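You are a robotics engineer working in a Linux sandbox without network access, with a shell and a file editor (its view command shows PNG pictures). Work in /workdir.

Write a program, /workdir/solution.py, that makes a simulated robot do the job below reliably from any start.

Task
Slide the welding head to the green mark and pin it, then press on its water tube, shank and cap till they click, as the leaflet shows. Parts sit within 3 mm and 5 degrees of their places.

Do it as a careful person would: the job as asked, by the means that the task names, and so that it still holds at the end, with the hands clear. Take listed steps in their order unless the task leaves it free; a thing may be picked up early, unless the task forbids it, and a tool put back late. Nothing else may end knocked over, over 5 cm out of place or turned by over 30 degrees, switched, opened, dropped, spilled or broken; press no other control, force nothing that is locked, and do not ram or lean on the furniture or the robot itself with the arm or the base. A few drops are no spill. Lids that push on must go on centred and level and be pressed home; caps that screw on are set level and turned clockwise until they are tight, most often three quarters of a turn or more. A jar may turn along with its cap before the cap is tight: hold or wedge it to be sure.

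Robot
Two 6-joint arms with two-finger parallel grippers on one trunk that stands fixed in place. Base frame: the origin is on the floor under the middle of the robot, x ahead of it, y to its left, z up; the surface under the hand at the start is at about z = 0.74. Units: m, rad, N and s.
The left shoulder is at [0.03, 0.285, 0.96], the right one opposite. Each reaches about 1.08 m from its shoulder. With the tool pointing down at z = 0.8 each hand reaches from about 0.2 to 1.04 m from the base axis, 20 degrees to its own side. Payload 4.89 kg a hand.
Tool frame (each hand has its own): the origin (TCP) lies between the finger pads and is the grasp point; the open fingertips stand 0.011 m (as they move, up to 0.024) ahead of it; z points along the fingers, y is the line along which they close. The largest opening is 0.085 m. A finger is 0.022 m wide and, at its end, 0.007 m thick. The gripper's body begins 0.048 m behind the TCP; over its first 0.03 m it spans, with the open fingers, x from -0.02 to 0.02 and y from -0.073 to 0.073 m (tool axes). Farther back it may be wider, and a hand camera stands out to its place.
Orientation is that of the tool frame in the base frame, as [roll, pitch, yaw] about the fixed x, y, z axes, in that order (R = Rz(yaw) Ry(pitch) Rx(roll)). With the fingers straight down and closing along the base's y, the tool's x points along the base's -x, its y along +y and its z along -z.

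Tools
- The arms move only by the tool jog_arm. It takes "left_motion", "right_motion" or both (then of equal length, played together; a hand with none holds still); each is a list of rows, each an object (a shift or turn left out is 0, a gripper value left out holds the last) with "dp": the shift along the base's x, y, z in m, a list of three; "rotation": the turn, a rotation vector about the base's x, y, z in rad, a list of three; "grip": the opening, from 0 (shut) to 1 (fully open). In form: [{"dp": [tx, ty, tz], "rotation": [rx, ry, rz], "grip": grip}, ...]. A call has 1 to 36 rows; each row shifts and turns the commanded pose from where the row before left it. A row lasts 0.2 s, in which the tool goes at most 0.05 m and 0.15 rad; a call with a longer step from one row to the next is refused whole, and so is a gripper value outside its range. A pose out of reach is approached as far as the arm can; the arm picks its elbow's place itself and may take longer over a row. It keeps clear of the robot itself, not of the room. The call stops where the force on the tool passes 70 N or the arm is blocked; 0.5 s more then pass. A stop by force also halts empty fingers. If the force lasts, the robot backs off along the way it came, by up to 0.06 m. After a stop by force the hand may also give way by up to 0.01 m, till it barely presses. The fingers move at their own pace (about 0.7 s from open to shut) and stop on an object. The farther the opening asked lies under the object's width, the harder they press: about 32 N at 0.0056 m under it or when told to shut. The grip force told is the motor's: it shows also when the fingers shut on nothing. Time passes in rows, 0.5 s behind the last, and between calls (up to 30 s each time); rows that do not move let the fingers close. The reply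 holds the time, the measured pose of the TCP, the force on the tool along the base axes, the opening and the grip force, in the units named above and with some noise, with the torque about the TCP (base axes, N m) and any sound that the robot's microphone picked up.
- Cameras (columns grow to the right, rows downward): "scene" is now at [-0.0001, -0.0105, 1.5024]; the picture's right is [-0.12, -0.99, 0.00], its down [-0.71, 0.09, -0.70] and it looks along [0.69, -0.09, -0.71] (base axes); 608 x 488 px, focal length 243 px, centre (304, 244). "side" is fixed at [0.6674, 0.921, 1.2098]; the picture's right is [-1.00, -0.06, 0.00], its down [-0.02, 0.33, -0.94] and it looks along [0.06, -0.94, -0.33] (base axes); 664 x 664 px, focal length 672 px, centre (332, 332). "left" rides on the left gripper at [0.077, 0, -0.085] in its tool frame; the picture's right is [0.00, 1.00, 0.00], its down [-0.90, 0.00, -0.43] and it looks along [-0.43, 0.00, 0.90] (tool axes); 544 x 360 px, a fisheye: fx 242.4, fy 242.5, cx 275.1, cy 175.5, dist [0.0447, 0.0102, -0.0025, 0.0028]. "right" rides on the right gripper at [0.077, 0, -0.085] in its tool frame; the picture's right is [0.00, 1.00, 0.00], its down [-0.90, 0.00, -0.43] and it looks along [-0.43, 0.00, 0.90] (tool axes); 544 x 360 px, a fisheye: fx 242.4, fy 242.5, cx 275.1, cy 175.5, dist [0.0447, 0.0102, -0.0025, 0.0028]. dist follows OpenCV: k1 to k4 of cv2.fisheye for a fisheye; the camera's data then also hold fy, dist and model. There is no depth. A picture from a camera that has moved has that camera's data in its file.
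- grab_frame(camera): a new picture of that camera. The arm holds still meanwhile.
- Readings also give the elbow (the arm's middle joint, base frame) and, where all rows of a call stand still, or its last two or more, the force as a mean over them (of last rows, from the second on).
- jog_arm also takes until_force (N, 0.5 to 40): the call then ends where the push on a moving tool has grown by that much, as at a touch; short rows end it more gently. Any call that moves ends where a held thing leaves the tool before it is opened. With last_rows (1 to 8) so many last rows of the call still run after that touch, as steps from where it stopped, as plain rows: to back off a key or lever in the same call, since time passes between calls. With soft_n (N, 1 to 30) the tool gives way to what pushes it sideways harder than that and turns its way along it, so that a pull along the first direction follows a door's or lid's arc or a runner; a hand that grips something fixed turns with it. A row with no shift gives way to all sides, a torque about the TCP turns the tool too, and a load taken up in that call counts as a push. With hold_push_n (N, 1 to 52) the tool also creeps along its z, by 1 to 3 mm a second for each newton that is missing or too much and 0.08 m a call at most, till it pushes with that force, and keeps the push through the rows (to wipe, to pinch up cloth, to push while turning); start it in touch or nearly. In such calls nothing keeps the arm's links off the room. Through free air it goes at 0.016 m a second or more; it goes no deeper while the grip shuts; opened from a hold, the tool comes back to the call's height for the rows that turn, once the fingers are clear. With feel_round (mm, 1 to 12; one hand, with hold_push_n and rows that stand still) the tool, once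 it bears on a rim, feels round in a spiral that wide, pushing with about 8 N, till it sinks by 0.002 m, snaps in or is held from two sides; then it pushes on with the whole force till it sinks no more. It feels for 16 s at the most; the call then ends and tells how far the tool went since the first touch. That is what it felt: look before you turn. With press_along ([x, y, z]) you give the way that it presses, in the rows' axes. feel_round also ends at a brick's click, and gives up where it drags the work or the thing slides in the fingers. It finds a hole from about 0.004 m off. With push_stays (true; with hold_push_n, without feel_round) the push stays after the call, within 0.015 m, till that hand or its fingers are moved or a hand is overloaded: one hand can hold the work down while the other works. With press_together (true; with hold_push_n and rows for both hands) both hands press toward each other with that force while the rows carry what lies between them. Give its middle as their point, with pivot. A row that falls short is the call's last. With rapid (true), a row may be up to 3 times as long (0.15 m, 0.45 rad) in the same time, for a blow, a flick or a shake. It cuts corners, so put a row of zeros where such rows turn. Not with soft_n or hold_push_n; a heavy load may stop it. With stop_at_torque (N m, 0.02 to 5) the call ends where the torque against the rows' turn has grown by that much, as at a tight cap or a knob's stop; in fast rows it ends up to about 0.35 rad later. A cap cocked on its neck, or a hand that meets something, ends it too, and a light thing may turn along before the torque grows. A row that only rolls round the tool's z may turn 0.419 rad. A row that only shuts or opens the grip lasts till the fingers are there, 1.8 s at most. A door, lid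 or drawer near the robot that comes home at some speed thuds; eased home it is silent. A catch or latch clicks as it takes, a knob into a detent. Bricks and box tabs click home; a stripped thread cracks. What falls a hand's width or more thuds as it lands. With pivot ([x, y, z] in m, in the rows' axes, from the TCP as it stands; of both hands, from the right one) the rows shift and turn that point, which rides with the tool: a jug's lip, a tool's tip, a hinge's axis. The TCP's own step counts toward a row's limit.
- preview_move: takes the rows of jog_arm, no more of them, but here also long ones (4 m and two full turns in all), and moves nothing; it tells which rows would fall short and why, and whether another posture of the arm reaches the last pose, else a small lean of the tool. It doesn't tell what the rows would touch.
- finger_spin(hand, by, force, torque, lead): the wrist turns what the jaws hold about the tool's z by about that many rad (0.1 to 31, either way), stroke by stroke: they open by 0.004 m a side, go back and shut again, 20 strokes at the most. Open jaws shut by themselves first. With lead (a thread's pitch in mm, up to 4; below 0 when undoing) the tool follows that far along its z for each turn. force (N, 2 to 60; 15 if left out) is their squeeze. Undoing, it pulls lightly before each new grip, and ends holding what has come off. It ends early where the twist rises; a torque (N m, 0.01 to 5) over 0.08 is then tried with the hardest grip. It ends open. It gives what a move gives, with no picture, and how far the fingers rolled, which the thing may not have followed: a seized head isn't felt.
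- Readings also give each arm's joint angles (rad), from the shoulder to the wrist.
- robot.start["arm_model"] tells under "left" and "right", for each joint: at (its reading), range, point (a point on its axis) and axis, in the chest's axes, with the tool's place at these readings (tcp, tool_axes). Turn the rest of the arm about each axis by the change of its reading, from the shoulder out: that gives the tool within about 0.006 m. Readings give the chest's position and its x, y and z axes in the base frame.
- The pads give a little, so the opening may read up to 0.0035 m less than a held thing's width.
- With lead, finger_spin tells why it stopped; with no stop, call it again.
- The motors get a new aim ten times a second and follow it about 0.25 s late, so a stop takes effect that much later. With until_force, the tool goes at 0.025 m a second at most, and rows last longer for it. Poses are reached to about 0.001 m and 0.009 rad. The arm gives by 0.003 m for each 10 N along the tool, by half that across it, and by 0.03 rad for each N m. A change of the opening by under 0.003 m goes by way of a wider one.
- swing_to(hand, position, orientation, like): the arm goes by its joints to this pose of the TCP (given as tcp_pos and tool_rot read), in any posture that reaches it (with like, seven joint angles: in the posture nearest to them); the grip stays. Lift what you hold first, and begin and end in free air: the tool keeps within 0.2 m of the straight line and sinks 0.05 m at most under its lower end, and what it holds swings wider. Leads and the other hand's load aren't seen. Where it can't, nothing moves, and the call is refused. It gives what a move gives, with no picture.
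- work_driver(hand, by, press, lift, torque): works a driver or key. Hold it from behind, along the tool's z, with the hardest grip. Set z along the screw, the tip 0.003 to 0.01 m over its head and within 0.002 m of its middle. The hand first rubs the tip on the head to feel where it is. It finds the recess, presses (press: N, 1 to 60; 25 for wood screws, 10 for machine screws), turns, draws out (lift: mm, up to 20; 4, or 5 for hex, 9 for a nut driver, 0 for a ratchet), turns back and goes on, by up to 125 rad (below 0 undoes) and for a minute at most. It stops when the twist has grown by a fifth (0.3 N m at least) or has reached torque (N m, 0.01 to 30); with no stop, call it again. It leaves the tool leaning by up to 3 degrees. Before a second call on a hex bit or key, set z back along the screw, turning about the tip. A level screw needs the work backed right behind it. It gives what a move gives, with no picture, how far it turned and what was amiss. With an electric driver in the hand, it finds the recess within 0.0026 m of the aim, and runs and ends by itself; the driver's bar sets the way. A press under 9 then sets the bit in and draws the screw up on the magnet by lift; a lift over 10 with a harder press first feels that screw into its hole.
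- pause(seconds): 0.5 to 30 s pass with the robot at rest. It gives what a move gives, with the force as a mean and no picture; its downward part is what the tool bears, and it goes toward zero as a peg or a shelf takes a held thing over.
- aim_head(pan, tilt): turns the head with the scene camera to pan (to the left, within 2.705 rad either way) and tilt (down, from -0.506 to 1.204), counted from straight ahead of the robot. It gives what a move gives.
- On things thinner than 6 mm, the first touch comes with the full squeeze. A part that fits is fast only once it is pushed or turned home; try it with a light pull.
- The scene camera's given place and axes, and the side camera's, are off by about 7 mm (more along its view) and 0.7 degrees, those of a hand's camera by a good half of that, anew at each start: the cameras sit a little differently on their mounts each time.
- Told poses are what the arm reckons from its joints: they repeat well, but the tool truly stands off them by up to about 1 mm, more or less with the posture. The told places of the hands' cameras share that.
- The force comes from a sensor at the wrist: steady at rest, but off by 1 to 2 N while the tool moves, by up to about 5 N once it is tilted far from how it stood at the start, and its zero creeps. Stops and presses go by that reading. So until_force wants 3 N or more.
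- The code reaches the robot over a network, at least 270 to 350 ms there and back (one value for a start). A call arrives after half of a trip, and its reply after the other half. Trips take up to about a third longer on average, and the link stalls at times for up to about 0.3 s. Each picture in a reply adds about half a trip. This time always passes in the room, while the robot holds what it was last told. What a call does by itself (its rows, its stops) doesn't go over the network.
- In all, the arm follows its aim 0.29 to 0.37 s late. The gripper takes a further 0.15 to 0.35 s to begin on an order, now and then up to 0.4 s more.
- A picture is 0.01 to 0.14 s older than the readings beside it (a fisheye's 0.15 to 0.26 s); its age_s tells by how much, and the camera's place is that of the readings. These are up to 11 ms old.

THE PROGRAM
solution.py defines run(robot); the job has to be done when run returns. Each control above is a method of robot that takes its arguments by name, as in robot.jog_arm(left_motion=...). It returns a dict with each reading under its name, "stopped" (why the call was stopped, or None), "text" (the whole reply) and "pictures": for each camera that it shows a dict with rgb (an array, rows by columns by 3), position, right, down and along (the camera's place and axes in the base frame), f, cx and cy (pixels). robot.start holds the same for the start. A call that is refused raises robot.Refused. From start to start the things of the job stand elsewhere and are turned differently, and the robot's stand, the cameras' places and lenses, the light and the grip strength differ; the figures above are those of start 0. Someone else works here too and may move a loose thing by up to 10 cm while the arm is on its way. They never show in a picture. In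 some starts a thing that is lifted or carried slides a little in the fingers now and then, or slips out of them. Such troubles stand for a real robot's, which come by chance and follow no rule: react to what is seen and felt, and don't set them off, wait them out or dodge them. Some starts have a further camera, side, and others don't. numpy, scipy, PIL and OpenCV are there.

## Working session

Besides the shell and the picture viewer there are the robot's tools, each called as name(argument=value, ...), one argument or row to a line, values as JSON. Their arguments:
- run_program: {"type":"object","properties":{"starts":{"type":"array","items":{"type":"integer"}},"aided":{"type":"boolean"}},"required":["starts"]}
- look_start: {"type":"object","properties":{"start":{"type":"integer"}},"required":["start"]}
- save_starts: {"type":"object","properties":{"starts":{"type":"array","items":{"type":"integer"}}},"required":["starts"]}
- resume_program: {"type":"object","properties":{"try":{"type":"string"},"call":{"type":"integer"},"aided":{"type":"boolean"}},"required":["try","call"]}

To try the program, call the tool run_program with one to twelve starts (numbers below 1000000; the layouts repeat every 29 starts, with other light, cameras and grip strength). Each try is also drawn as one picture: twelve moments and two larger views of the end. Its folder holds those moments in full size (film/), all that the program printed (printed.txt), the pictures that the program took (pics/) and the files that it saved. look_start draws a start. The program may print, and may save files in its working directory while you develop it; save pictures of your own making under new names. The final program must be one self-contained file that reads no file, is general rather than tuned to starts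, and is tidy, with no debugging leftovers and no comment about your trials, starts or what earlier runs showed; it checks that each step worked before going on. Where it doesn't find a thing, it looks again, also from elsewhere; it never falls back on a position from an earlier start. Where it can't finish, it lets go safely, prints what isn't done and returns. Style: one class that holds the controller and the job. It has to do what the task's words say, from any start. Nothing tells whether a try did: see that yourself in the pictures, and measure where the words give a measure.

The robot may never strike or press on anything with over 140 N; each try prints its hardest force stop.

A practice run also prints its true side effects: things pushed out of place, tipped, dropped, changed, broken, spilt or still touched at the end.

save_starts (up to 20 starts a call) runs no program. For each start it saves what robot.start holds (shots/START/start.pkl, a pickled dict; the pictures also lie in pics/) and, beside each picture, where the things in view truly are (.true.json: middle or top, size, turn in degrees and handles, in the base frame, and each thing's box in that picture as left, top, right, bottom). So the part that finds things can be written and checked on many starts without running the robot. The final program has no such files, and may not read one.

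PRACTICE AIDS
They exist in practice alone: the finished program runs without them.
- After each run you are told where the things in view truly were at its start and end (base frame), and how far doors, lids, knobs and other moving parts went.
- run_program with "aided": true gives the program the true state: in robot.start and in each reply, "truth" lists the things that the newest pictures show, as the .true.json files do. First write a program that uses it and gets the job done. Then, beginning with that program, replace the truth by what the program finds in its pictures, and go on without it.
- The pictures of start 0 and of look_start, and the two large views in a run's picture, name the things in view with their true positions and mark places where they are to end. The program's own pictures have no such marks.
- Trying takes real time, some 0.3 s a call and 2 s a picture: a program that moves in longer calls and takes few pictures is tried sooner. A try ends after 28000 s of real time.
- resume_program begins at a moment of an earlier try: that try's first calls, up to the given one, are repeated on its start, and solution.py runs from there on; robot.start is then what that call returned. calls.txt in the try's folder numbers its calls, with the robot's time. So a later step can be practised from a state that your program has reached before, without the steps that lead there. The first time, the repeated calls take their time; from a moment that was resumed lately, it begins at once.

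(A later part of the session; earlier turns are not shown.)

View /workdir/v/a.png

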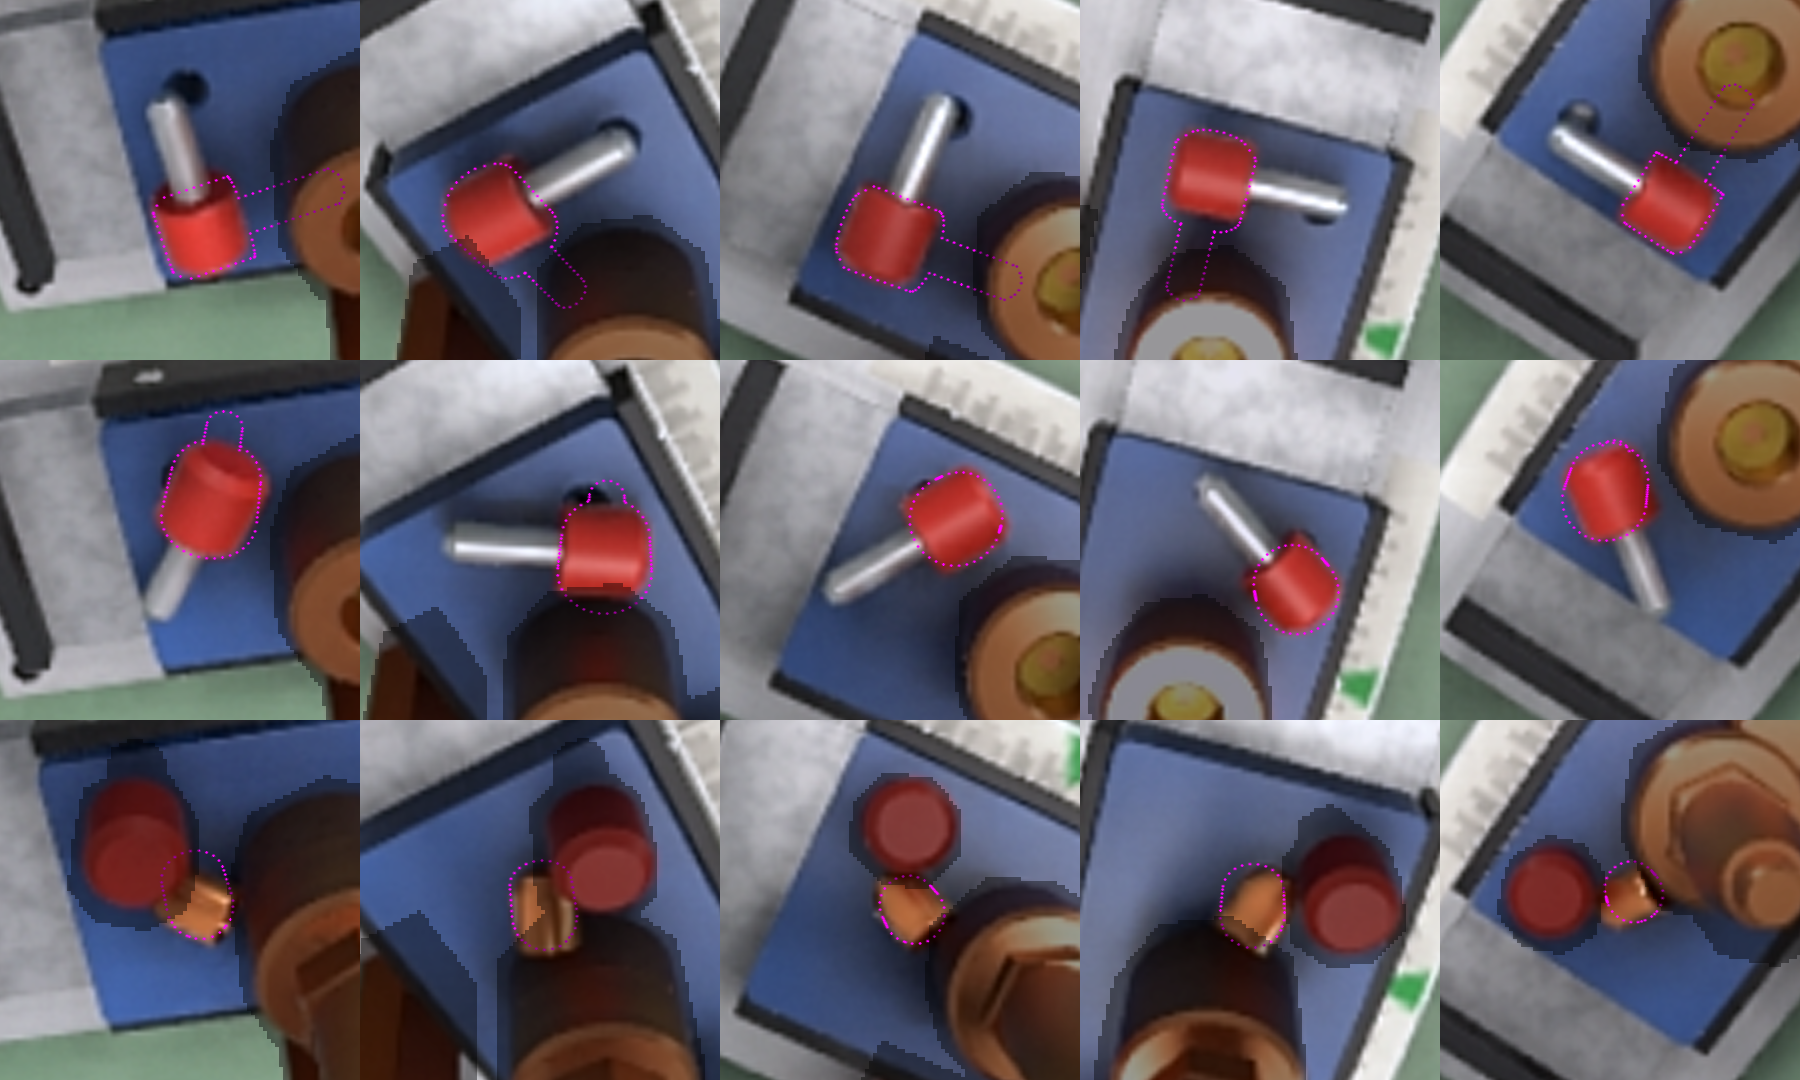

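```bash
cd /workdir/dev; ls; wc -l job.py; cat mk.sh; sed -n 1,420p job.py
```

```text
__pycache__
b2.sh
base.py
brief.sh
cal005.npy
cam.py
e1.py
e2.py
e3.py
e4.py
e5.py
e6.py
e7.py
e8.py
ed.py
g1.py
g2.py
g3.py
g4.py
g5.py
g6.py
go.sh
hook.py
job.py
job_v0.py
job_v1.py
job_v2.py
job_v3.py
job_v4.py
job_v5.py
job_v6.py
job_v7.py
mk.sh
mont.py
off.py
p1.py
p10.py
p11.py
p12.py
p13.py
p14.py
p2.py
p3.py
p4.py
p5.py
p6.py
p7.py
p8.py
p9.py
sab.py
sab2.py
seg.sh
stat1.py
t1.py
t10.py
t11.py
t12.py
t13.py
t14.py
t15.py
t16.py
t17.py
t18.py
t19.py
t2.py
t20.py
t21.py
t22.py
t23.py
t24.py
t3.py
t4.py
t5.py
t6.py
t7.py
t8.py
t9.py
x1.py
x2.py
x3.py
x_go.py
x_go2.py
1818 job.py
#!/bin/sh
cd /workdir; if [ "$1" = final ]; then cp dev/job.py solution.py; else cat dev/job.py dev/hook.py $1 > solution.py; fi; python3 -m py_compile solution.py && wc -l solution.py
"""Lines up the welding head, pins it, and fits its water tube, shank and cap.

The right hand looks and fits the parts; the left hand slides the head. Tables of sizes are in mm, all else is in m.
The slide's frame has its origin on the bench under the tip line, x toward the post and y toward the knob.
A pose of a hand is (x, y, z, heading, lean): the fingers close level and lean forward along the heading.
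A pose of a part is (foot, axis): the middle of its lower end and the direction to its upper end.
"""
from itertools import product
from types import SimpleNamespace

import cv2
import numpy as np
from scipy import ndimage
from scipy.optimize import least_squares
from scipy.spatial.transform import Rotation

MM = 0.001
DEG = np.pi / 180
UP = np.array([0.0, 0.0, 1.0])


class WeldingHeadJob:
    BENCH_Z = 0.74
    BENCH_COLOUR = np.array([124.0, 150.0, 128.0])
    CLUTTER = 0.108
    PLAIN = 1.5
    FULL_OPENING = 0.085

    # outline: (height, radius, colour from there up); grips: heights at which the fingertips cross it for fitting;
    # lifts: heights at which it may be taken only to be laid down elsewhere;
    # seat: where the foot ends, from the socket's axis; entry: height of the foot where it first meets its mate;
    # sunk: how much of it does not show once it is there; press: the push that takes it home, in N;
    # rests: the tilts, in degrees, at which it can come to rest on a level surface.
    PARTS = {
        "pin": SimpleNamespace(
            outline=[(0, 0, "steel"), (0, 3, "steel"), (2, 5, "steel"), (29, 5, "red"), (29, 11.5, "red"),
                     (48, 11.5, "red"), (51, 8.5, "red"), (51, 0, None)],
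            colour="red", width=23, middle=39, grips=(34, 39), lifts=(39,), rests=(0, 77, 90, 180),
            seat=(-22, -45, 10.5), entry=39.5, sunk=28.8, press=6, clicks=False),
        "tube": SimpleNamespace(
            outline=[(0, 0, "brass"), (0, 2, "brass"), (1, 3, "brass"), (67, 3, "brass"), (68, 2, "brass"),
                     (68, 0, None)],
            colour="brass", width=6, middle=34, grips=(38, 46, 54), lifts=(34, 20, 48, 6, 62), rests=(0, 90),
            seat=(0, 0, 60), entry=81, sunk=27, press=7, clicks=True),
        "shank": SimpleNamespace(
            outline=[(0, 0, "copper"), (0, 8.3, "copper"), (1, 9.3, "copper"), (19, 9.3, "hex"), (19, 14.8, "hex"),
                     (29, 14.8, "hex"), (29, 12.2, "copper"), (64, 12.2, "copper"), (87, 7.8, "copper"),
                     (87, 5.8, "copper"), (96, 5.5, "copper"), (97, 4.5, "copper"), (97, 0, None)],
            colour="copper", width=24.5, middle=45, grips=(38, 46, 54), lifts=(45, 60), rests=(0, 93),
            seat=(0, 0, 62), entry=128, sunk=31, press=12, clicks=True),
        "cap": SimpleNamespace(
            outline=[(0, 0, "copper"), (0, 7.8, "copper"), (12, 7.9, "copper"), (15, 7.3, "copper"),
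                     (17.5, 5.8, "copper"), (19.2, 3.9, "copper"), (20, 2.2, "copper"), (20, 0, None)],
            colour="copper", width=16, middle=9, grips=(4.5, 7), lifts=(7,), rests=(0, 90, 117),
            seat=(0, 0, 149), entry=159, sunk=3, press=12, clicks=True),
    }

    # name: (x range, y range, z range, round, rides on the carriage)
    SOLIDS = {
        "plate": ((-67, 67), (-128, 267), (0, 8), False, False),
        "rail": ((-38, 38), (-108, 248), (0, 22), False, False),
        "right stop": ((-38, 38), (-109, -99), (0, 35), False, False),
        "left stop": ((-38, 38), (238, 248), (0, 35), False, False),
        "post": ((48, 66), (-15, 15), (0, 178), False, False),
        "pointer": ((18, 48), (-5, 5), (155, 165), False, False),
        "carriage": ((-46, 46), (-60, 160), (0, 39.5), False, True),
        "socket": ((-22, 22), (-22, 22), (39, 81), True, True),
        "arm": ((-13, 13), (15, 62), (50, 76), False, True),
        "hoses": ((-36, 36), (32, 95), (39, 68), False, True),
        "clamp": ((-26, 26), (61, 92), (39, 85), False, True),
        "housing": ((-38, 38), (92, 160), (39, 108), False, True),
        "knob": ((-13, 13), (112, 138), (108, 142), True, True),
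    }
    # (x, y, z, radius, rides on the carriage)
    SCREWS = np.array([(-58, 257.5, 8.5, 4.7, 0), (-58, -118, 8.5, 4.7, 0), (58, 257.5, 8.5, 4.7, 0),
                       (58, -118, 8.5, 4.7, 0), (16, 76.5, 84.7, 4.8, 1), (-16, 76.5, 84.7, 4.8, 1)])
    WALLS = [(1560, 0, 0), (0, -1630, 0)]
    MARK = np.array([-58.0, -0.4, 8.5])
    HOLDER = np.array([70.0, 28.0, 25.0])
    HOLDER_FLOOR = 6
    LEAFLET_WIDTH, LEAFLET_LENGTH, LEAFLET_LEAN = 420, 302, 28 * DEG

    def __init__(self, robot):
        self.robot = robot
        self.state = robot.start
        self.clicks = 0
        self.mount = np.zeros(6)
        self.slide = None
        self.offset = 0.05
        self.holder = None
        self.leaflet = None
        self.keep_off = []
        self.loose = {}
        self.fitted = []
        self.held = None
        self.tube_points = UP
        self.tried_poses = []
        self.leeway = 0.0
        self.mark = None
        picture = robot.start["pictures"]["right"]
        tcp, axes = self.tool("right")
        self.camera_place = (np.array(picture["position"]) - tcp) @ axes
        self.camera_along = np.array(picture["along"]) @ axes
        self.arm = self.measure_arm(robot.start)

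    # ---------------------------------------------------------------- geometry

    @staticmethod
    def unit(vector):
        return vector / np.maximum(np.linalg.norm(vector, axis=-1, keepdims=True), 1e-12)

    @staticmethod
    def wrap(angle):
        return (angle + np.pi) % (2 * np.pi) - np.pi

    @staticmethod
    def grid(*axes):
        return np.array(list(product(*axes)), float)

    @staticmethod
    def turn(heading):
        c, s = np.cos(heading), np.sin(heading)
        return np.array([[c, -s, 0], [s, c, 0], [0, 0, 1]])

    @classmethod
    def attitude(cls, heading, lean):
        c, s = np.cos(lean), np.sin(lean)
        return cls.turn(heading) @ np.array([[-c, 0, s], [0, 1, 0], [-s, 0, -c]])

    @classmethod
    def direction(cls, heading, tilt):
        return np.array([np.sin(tilt) * np.cos(heading), np.sin(tilt) * np.sin(heading), np.cos(tilt)])

    @classmethod
    def frame_along(cls, axis):
        side = cls.unit(np.cross(axis, [1.0, 0, 0] if abs(axis[2]) > 0.7 else UP))
        return np.column_stack([side, np.cross(axis, side), axis])

    def place(self, frame, points_mm):
        """Points given in mm in a frame (x, y, z, heading), in the base frame."""
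        return frame[:3] + np.asarray(points_mm, float) * MM @ self.turn(frame[3]).T

    def on_head(self, point_mm):
        return self.place(self.slide, np.add(point_mm, [0, self.offset / MM, 0]))

    @property
    def bench(self):
        return self.BENCH_Z if self.slide is None else self.slide[2]

    # ---------------------------------------------------------------- robot

    def call(self, control, **arguments):
        reply = getattr(self.robot, control)(**arguments)
        self.state = {**self.state, **reply}
        for line in reply["text"].splitlines():
            if line.startswith("heard:"):
                self.clicks += line.count("snap") - line.count("pop")
        return reply

    def jog(self, hand, rows, **options):
        return self.call("jog_arm", **{hand + "_motion": rows}, **options)["stopped"]

    def tool(self, hand):
        return (np.array(self.state[hand + "_tcp_pos"], float),
                Rotation.from_euler("xyz", self.state[hand + "_tool_rot"]).as_matrix())

    def pose(self, hand="right"):
        tcp, axes = self.tool(hand)
        ahead = self.bearing(tcp) if hand == "right" else 0.0
        heading = ahead + self.wrap(np.arctan2(-axes[0, 1], axes[1, 1]) - ahead)
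        return np.array([*tcp, heading, np.arctan2(axes[:, 2] @ self.turn(heading)[:, 0], -axes[2, 2])])

    def opening(self, hand="right"):
        return self.state[hand + "_grip_width"]

    def set_opening(self, opening, hand="right"):
        self.jog(hand, [{"grip": float(np.clip(opening / self.FULL_OPENING, 0, 1))}])

    def rows(self, hand, waypoints, step, eased=True):
        """Rows that lead from the hand's measured pose through the waypoints."""
        tcp, axes = self.tool(hand)
        start, rows = self.pose(hand), []
        for goal in waypoints:
            change = goal - start
            count = max(np.linalg.norm(change[:3]) / step, np.hypot(*change[3:]) / 0.14, 1e-3)
            weights = np.ones(int(np.ceil(count)))
            if eased and count > 1.5:
                weights = np.r_[0.5, weights[1:], 0.5]
            for share in np.cumsum(weights) / weights.sum():
                pose = start + share * change
                new_axes = self.attitude(*pose[3:])
                rows.append({"dp": (pose[:3] - tcp).tolist(),
                             "rotation": Rotation.from_matrix(new_axes @ axes.T).as_rotvec().tolist()})
                tcp, axes = pose[:3], new_axes
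            rows.append({})
            start = goal
        return rows[:-1]

    def move(self, *waypoints, hand="right", step=0.04, opening=None, **options):
        """Moves in straight lines; returns why it was stopped, or None."""
        rows = self.rows(hand, waypoints, step, eased="until_force" not in options)
        if opening is not None:
            rows[0]["grip"] = float(np.clip(opening / self.FULL_OPENING, 0, 1))
        for first in range(0, len(rows), 36):
            stopped = self.jog(hand, rows[first:first + 36], **options)
            if stopped:
                return stopped
        return None

    @staticmethod
    def raised(pose, height):
        return pose + [0, 0, height, 0, 0]

    # ---------------------------------------------------------------- reach and clearance

    def measure_arm(self, start):
        model = start["arm_model"]["right"]
        point, axis = np.array(model["point"]), np.array(model["axis"])
        side = axis[1]
        flat = point - np.outer(point @ side, side)
        along = np.array(model["tool_axes"])[2]
        return SimpleNamespace(
            base=point[0] + start["chest position"], upper=np.linalg.norm(flat[3] - flat[1]),
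            fore=np.linalg.norm(flat[4] - flat[3]), sideways=(point[5] - point[0]) @ side,
            wrist=abs((point[6] - point[5]) @ axis[5]), hand=(model["tcp"] - point[5]) @ along)

    def bearing(self, point):
        return np.arctan2(point[1] - self.arm.base[1], point[0] - self.arm.base[0])

    def arm_spheres(self, pose):
        """Spheres (x, y, z, radius) round the right wrist and forearm, or None where the pose is out of reach."""
        arm = self.arm
        along = self.attitude(*pose[3:])[:, 2]
        wrist = pose[:3] - arm.hand * along
        radius = np.linalg.norm((wrist - arm.base)[:2])
        if radius < 0.3:
            return None
        swing = self.bearing(wrist) - np.arcsin(arm.sideways / radius)
        ahead, side = self.turn(swing).T[:2]
        knuckle = wrist - arm.wrist * self.unit(np.cross(along, side))
        end = knuckle - arm.sideways * side
        span = np.linalg.norm(end - arm.base)
        if not 0.25 < span < arm.upper + arm.fore - 0.008 or abs(pose[3] - swing) > 152 * DEG:
            return None
        line = (end - arm.base) / span
        foot = (arm.upper ** 2 - arm.fore ** 2 + span ** 2) / (2 * span)
        elbow = arm.base + foot * line + np.sqrt(arm.upper ** 2 - foot ** 2) * np.cross(line, side)
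        centres = [wrist, wrist + 0.05 * along, knuckle, (wrist + knuckle) / 2, (knuckle + end) / 2]
        centres += list(np.linspace(end, elbow, 6))
        return np.column_stack([centres, np.full(len(centres), 0.055)])

    @staticmethod
    def tip_reach(opening):
        """How far the fingertips stand ahead of the TCP."""
        return (np.sqrt(57.15 ** 2 - (opening / MM / 2 - 6.2) ** 2) - 33.1) * MM

    def hand_spheres(self, opening):
        """Spheres (x, y, z, radius) that fill the gripper, in the tool frame."""
        gap, tip = opening / MM / 2, self.tip_reach(opening) / MM
        spheres = []
        for side in (-1, 1):
            spheres += [(x, side * (gap + 3.5), tip - back, 3.5)
                        for x in (-8, -2.7, 2.7, 8) for back in np.linspace(3, 35, 7)]
            spheres += [(x, side * (gap + 9), tip - back, 4.5) for x in (-4, 4) for back in np.linspace(11, 35, 5)]
            for share in np.linspace(0, 1, 6):
                inner = (1 - share) * np.array([gap + 7, tip - 44]) + share * np.array([13, -85])
                outer = (1 - share) * np.array([gap + 27, tip - 50]) + share * np.array([62, tip - 99])
                spheres += [(x, side * inner[0], inner[1], 7.5) for x in (-12, 0, 12)]
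                spheres += [(x, side * outer[0], outer[1], 8) for x in (-7, 7)]
            spheres += [(0, side * (gap + 17), tip - 47, 9), (0, side * 10, -61, 13), (0, side * 26, -82, 16)]
        spheres += [(0, 0, z, 39) for z in (-125, -150, -175)] + [(x, 0, -108, 16) for x in (-24, 24)]
        spheres += [(-43, y, z, 15) for y in (-8, 8) for z in (-92, -113)]
        camera = self.camera_place / MM - 13 * self.camera_along
        spheres += [(*camera, 25), (*(camera + [40, 0, -125]) / 2, 10)]
        return np.array(spheres) * MM

    def part_spheres(self, name, foot, axis):
        outline = np.array([row[:2] for row in self.PARTS[name].outline], float) * MM
        heights = np.linspace(0.003, outline[-1, 0] - 0.003, 12)
        radii = np.minimum(np.interp(heights, *outline[1:-1].T), np.minimum(heights, heights[::-1]))
        return np.column_stack([foot + np.outer(heights, axis), radii])

    def slide_solids(self, names=None):
        """Solids as (centre, axes, half sizes, round)."""
        solids = []
        for name in names or self.SOLIDS:
            *ranges, is_round, rides = self.SOLIDS[name]
            centre = np.mean(ranges, axis=1) + [0, rides * self.offset / MM, 0]
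            solids.append((self.place(self.slide, centre), self.turn(self.slide[3]),
                           np.ptp(ranges, axis=1) / 2 * MM, is_round))
        return solids

    def part_solids(self, name, foot, axis):
        outline = self.PARTS[name].outline
        return [(foot + axis * (low + high) / 2 * MM, self.frame_along(axis),
                 np.array([max(lower, upper)] * 2 + [(high - low) / 2]) * MM, True)
                for (low, lower, _), (high, upper, _) in zip(outline, outline[1:]) if high > low]

    def fitted_solids(self):
        return [solid for name in self.fitted for solid in self.part_solids(name, self.seat(name), UP)]

    def holder_solids(self):
        if self.holder is None:
            return []
        half = self.HOLDER * [1, 1, 0.5]
        return [(self.place(self.holder, [0, 0, half[2]]), self.turn(self.holder[3]), half * MM, False)]

    def blocks(self):
        """The solids that fill their boxes, and so hide and bear whatever lies beside them."""
        return self.slide_solids(["plate", "rail", "right stop", "left stop", "carriage"]) + self.holder_solids()

    def fixed_solids(self):
        solids = self.slide_solids() + self.fitted_solids() + self.holder_solids() + self.keep_off
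        if self.leaflet is not None:
            axes = self.turn(self.leaflet[3]) @ Rotation.from_rotvec([0, self.LEAFLET_LEAN, 0]).as_matrix()
            half = np.array([60, self.LEAFLET_WIDTH / 2, self.LEAFLET_LENGTH / 2]) * MM
            solids.append((self.leaflet[:3] + axes @ (half * [1, 0, 1]), axes, half, False))
        return solids

    def walls(self):
        return [(self.place(self.slide, centre), self.turn(self.slide[3]), np.ones(3), False) for centre in self.WALLS]

    def loose_solids(self, but=None):
        return [solid for name, pose in self.loose.items() if name != but and not (self.held and name == self.held[0])
                for solid in self.part_solids(name, *pose)]

    def obstacles(self, but=None):
        return self.fixed_solids() + self.walls() + self.loose_solids(but)

    @staticmethod
    def distances(points, solids):
        """Distance from each point to the nearest solid, below 0 inside one."""
        nearest = np.full(len(points), np.inf)
        for centre, axes, half, is_round in solids:
            local = np.abs((points - centre) @ axes)
            beyond = local - half
            if is_round:
                beyond = np.column_stack([np.hypot(local[:, 0], local[:, 1]) - half[0], beyond[:, 2]])
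            distance = np.linalg.norm(np.maximum(beyond, 0), axis=1) + np.minimum(beyond.max(axis=1), 0)
            nearest = np.minimum(nearest, distance)
        return nearest

    def clearance(self, poses, hand, solids, floor=None):
        """Least gap between the right arm with these hand spheres and the solids; -inf where out of reach."""
        spheres = []
        for pose in poses:
            arm = self.arm_spheres(pose)
            if arm is None:
                return -np.inf
            spheres += [arm, np.column_stack([pose[:3] + hand[:, :3] @ self.attitude(*pose[3:]).T, hand[:, 3]])]
        spheres = np.vstack(spheres)
        gaps = self.distances(spheres[:, :3], solids)
        heights = spheres[:, 2] - (self.bench if floor is None else floor)
        bulky = spheres[:, 3] > 0.006
        gaps = np.minimum(gaps, heights if floor is not None else np.where(bulky, heights, np.inf))
        return (gaps - spheres[:, 3]).min()

    def overlap(self, name, foot, axis, solids):
        """How deep a part in this pose would run into the solids or the bench."""
        spheres = self.part_spheres(name, foot, axis)
        gaps = np.minimum(self.distances(spheres[:, :3], solids), spheres[:, 2] - self.bench)
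        return max((spheres[:, 3] - gaps).max(), 0)

    def in_sight(self, eye, point, solids):
        line = np.linspace(point + 0.012 * self.unit(eye - point), eye, 80)
        return self.distances(line, solids).min() > -0.001

    def crossing(self, start, goal, hand):
        """Waypoints up from one pose and across to over another, clear of everything known; None if there are none."""
        solids = self.fixed_solids() + self.loose_solids()
        solids += [wall for wall in self.walls() if self.clearance([start], hand, [wall], 0) > 0.012]
        detours = self.grid(np.arange(0, 0.3, 0.015), [0, 0.03, 0.07, 0.12], [0, 0.06, 0.12])
        best = (0.004, None)
        for rise, back, left in detours[np.argsort(detours @ [1, 2.5, 3], kind="stable")]:
            height = max(start[2], goal[2]) + rise
            up, over = (self.within_reach(self.raised(pose, height - pose[2])) for pose in (start, goal))
            legs = [up, *(self.drawn_in(pose, back) + [0, left, 0, 0, 0] for pose in (up, over)), over]
            counts = [min(int(np.linalg.norm((end - begin) * [75, 75, 75, 12, 12])) + 1, 30)
                      for begin, end in zip(legs, legs[1:])]
            path = np.vstack([np.linspace(*leg) for leg in zip(legs, legs[1:], counts)])
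            gap = self.clearance(path, hand, solids, self.bench + self.CLUTTER - 0.012)
            best = max(best, (gap, legs), key=lambda entry: entry[0])
            if gap > 0.012 - 0.02 * (rise + 2.5 * back + 3 * left) and best[1] is not None:
                break
        return best[1]

    def travel(self, goal, opening=None):
        """Takes the right hand up, across and down to the goal; tells whether it got there."""
        start, hand = self.pose(), self.hand_spheres(self.opening())
        if opening is not None:
            hand = np.vstack([hand, self.hand_spheres(opening)])
        if self.held:
            hand = np.vstack([hand, self.part_spheres(*self.held)])
        legs = self.crossing(start, goal, hand)
        if legs is None:
            return False
        speed = 0.03 if self.held else 0.045
        if opening is not None and legs[0][2] > start[2] + 0.002:
            self.move(legs[0], step=speed)
        poses = [self.pose(), *legs]
        legs = [pose for before, pose in zip(poses, legs)
                if min(np.abs(pose - before).max(), np.abs(pose - goal).max()) > 0.003]
        stopped = self.move(*legs, goal, step=speed, opening=opening)
        return not stopped and np.linalg.norm(self.pose()[:3] - goal[:3]) < 0.006

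    def drawn_in(self, pose, way):
        return pose - np.r_[self.turn(self.bearing(pose))[:, 0] * way, 0, 0]

    def within_reach(self, pose):
        """The pose, drawn toward the shoulder by up to 8 cm if it lies too far out."""
        poses = (self.drawn_in(pose, way) for way in np.linspace(0, 0.08, 9))
        return next((near for near in poses if self.arm_spheres(near) is not None), pose)

    def look_at(self, target, heading, lean, distance):
        """A picture of the target from the free pose nearest to the one wished for, or None."""
        hand, solids = self.hand_spheres(self.FULL_OPENING), self.obstacles()
        sight = [solid for solid in self.fixed_solids() if self.distances(target[None], [solid])[0] > 0.003]
        changes = self.grid(np.arange(-90, 91, 15), np.arange(-10, 41, 10), np.arange(0, 161, 20))
        tries = 0
        for turn, tilt, back in changes[np.argsort(np.abs(changes) @ [1, 1.5, 0.5], kind="stable")]:
```

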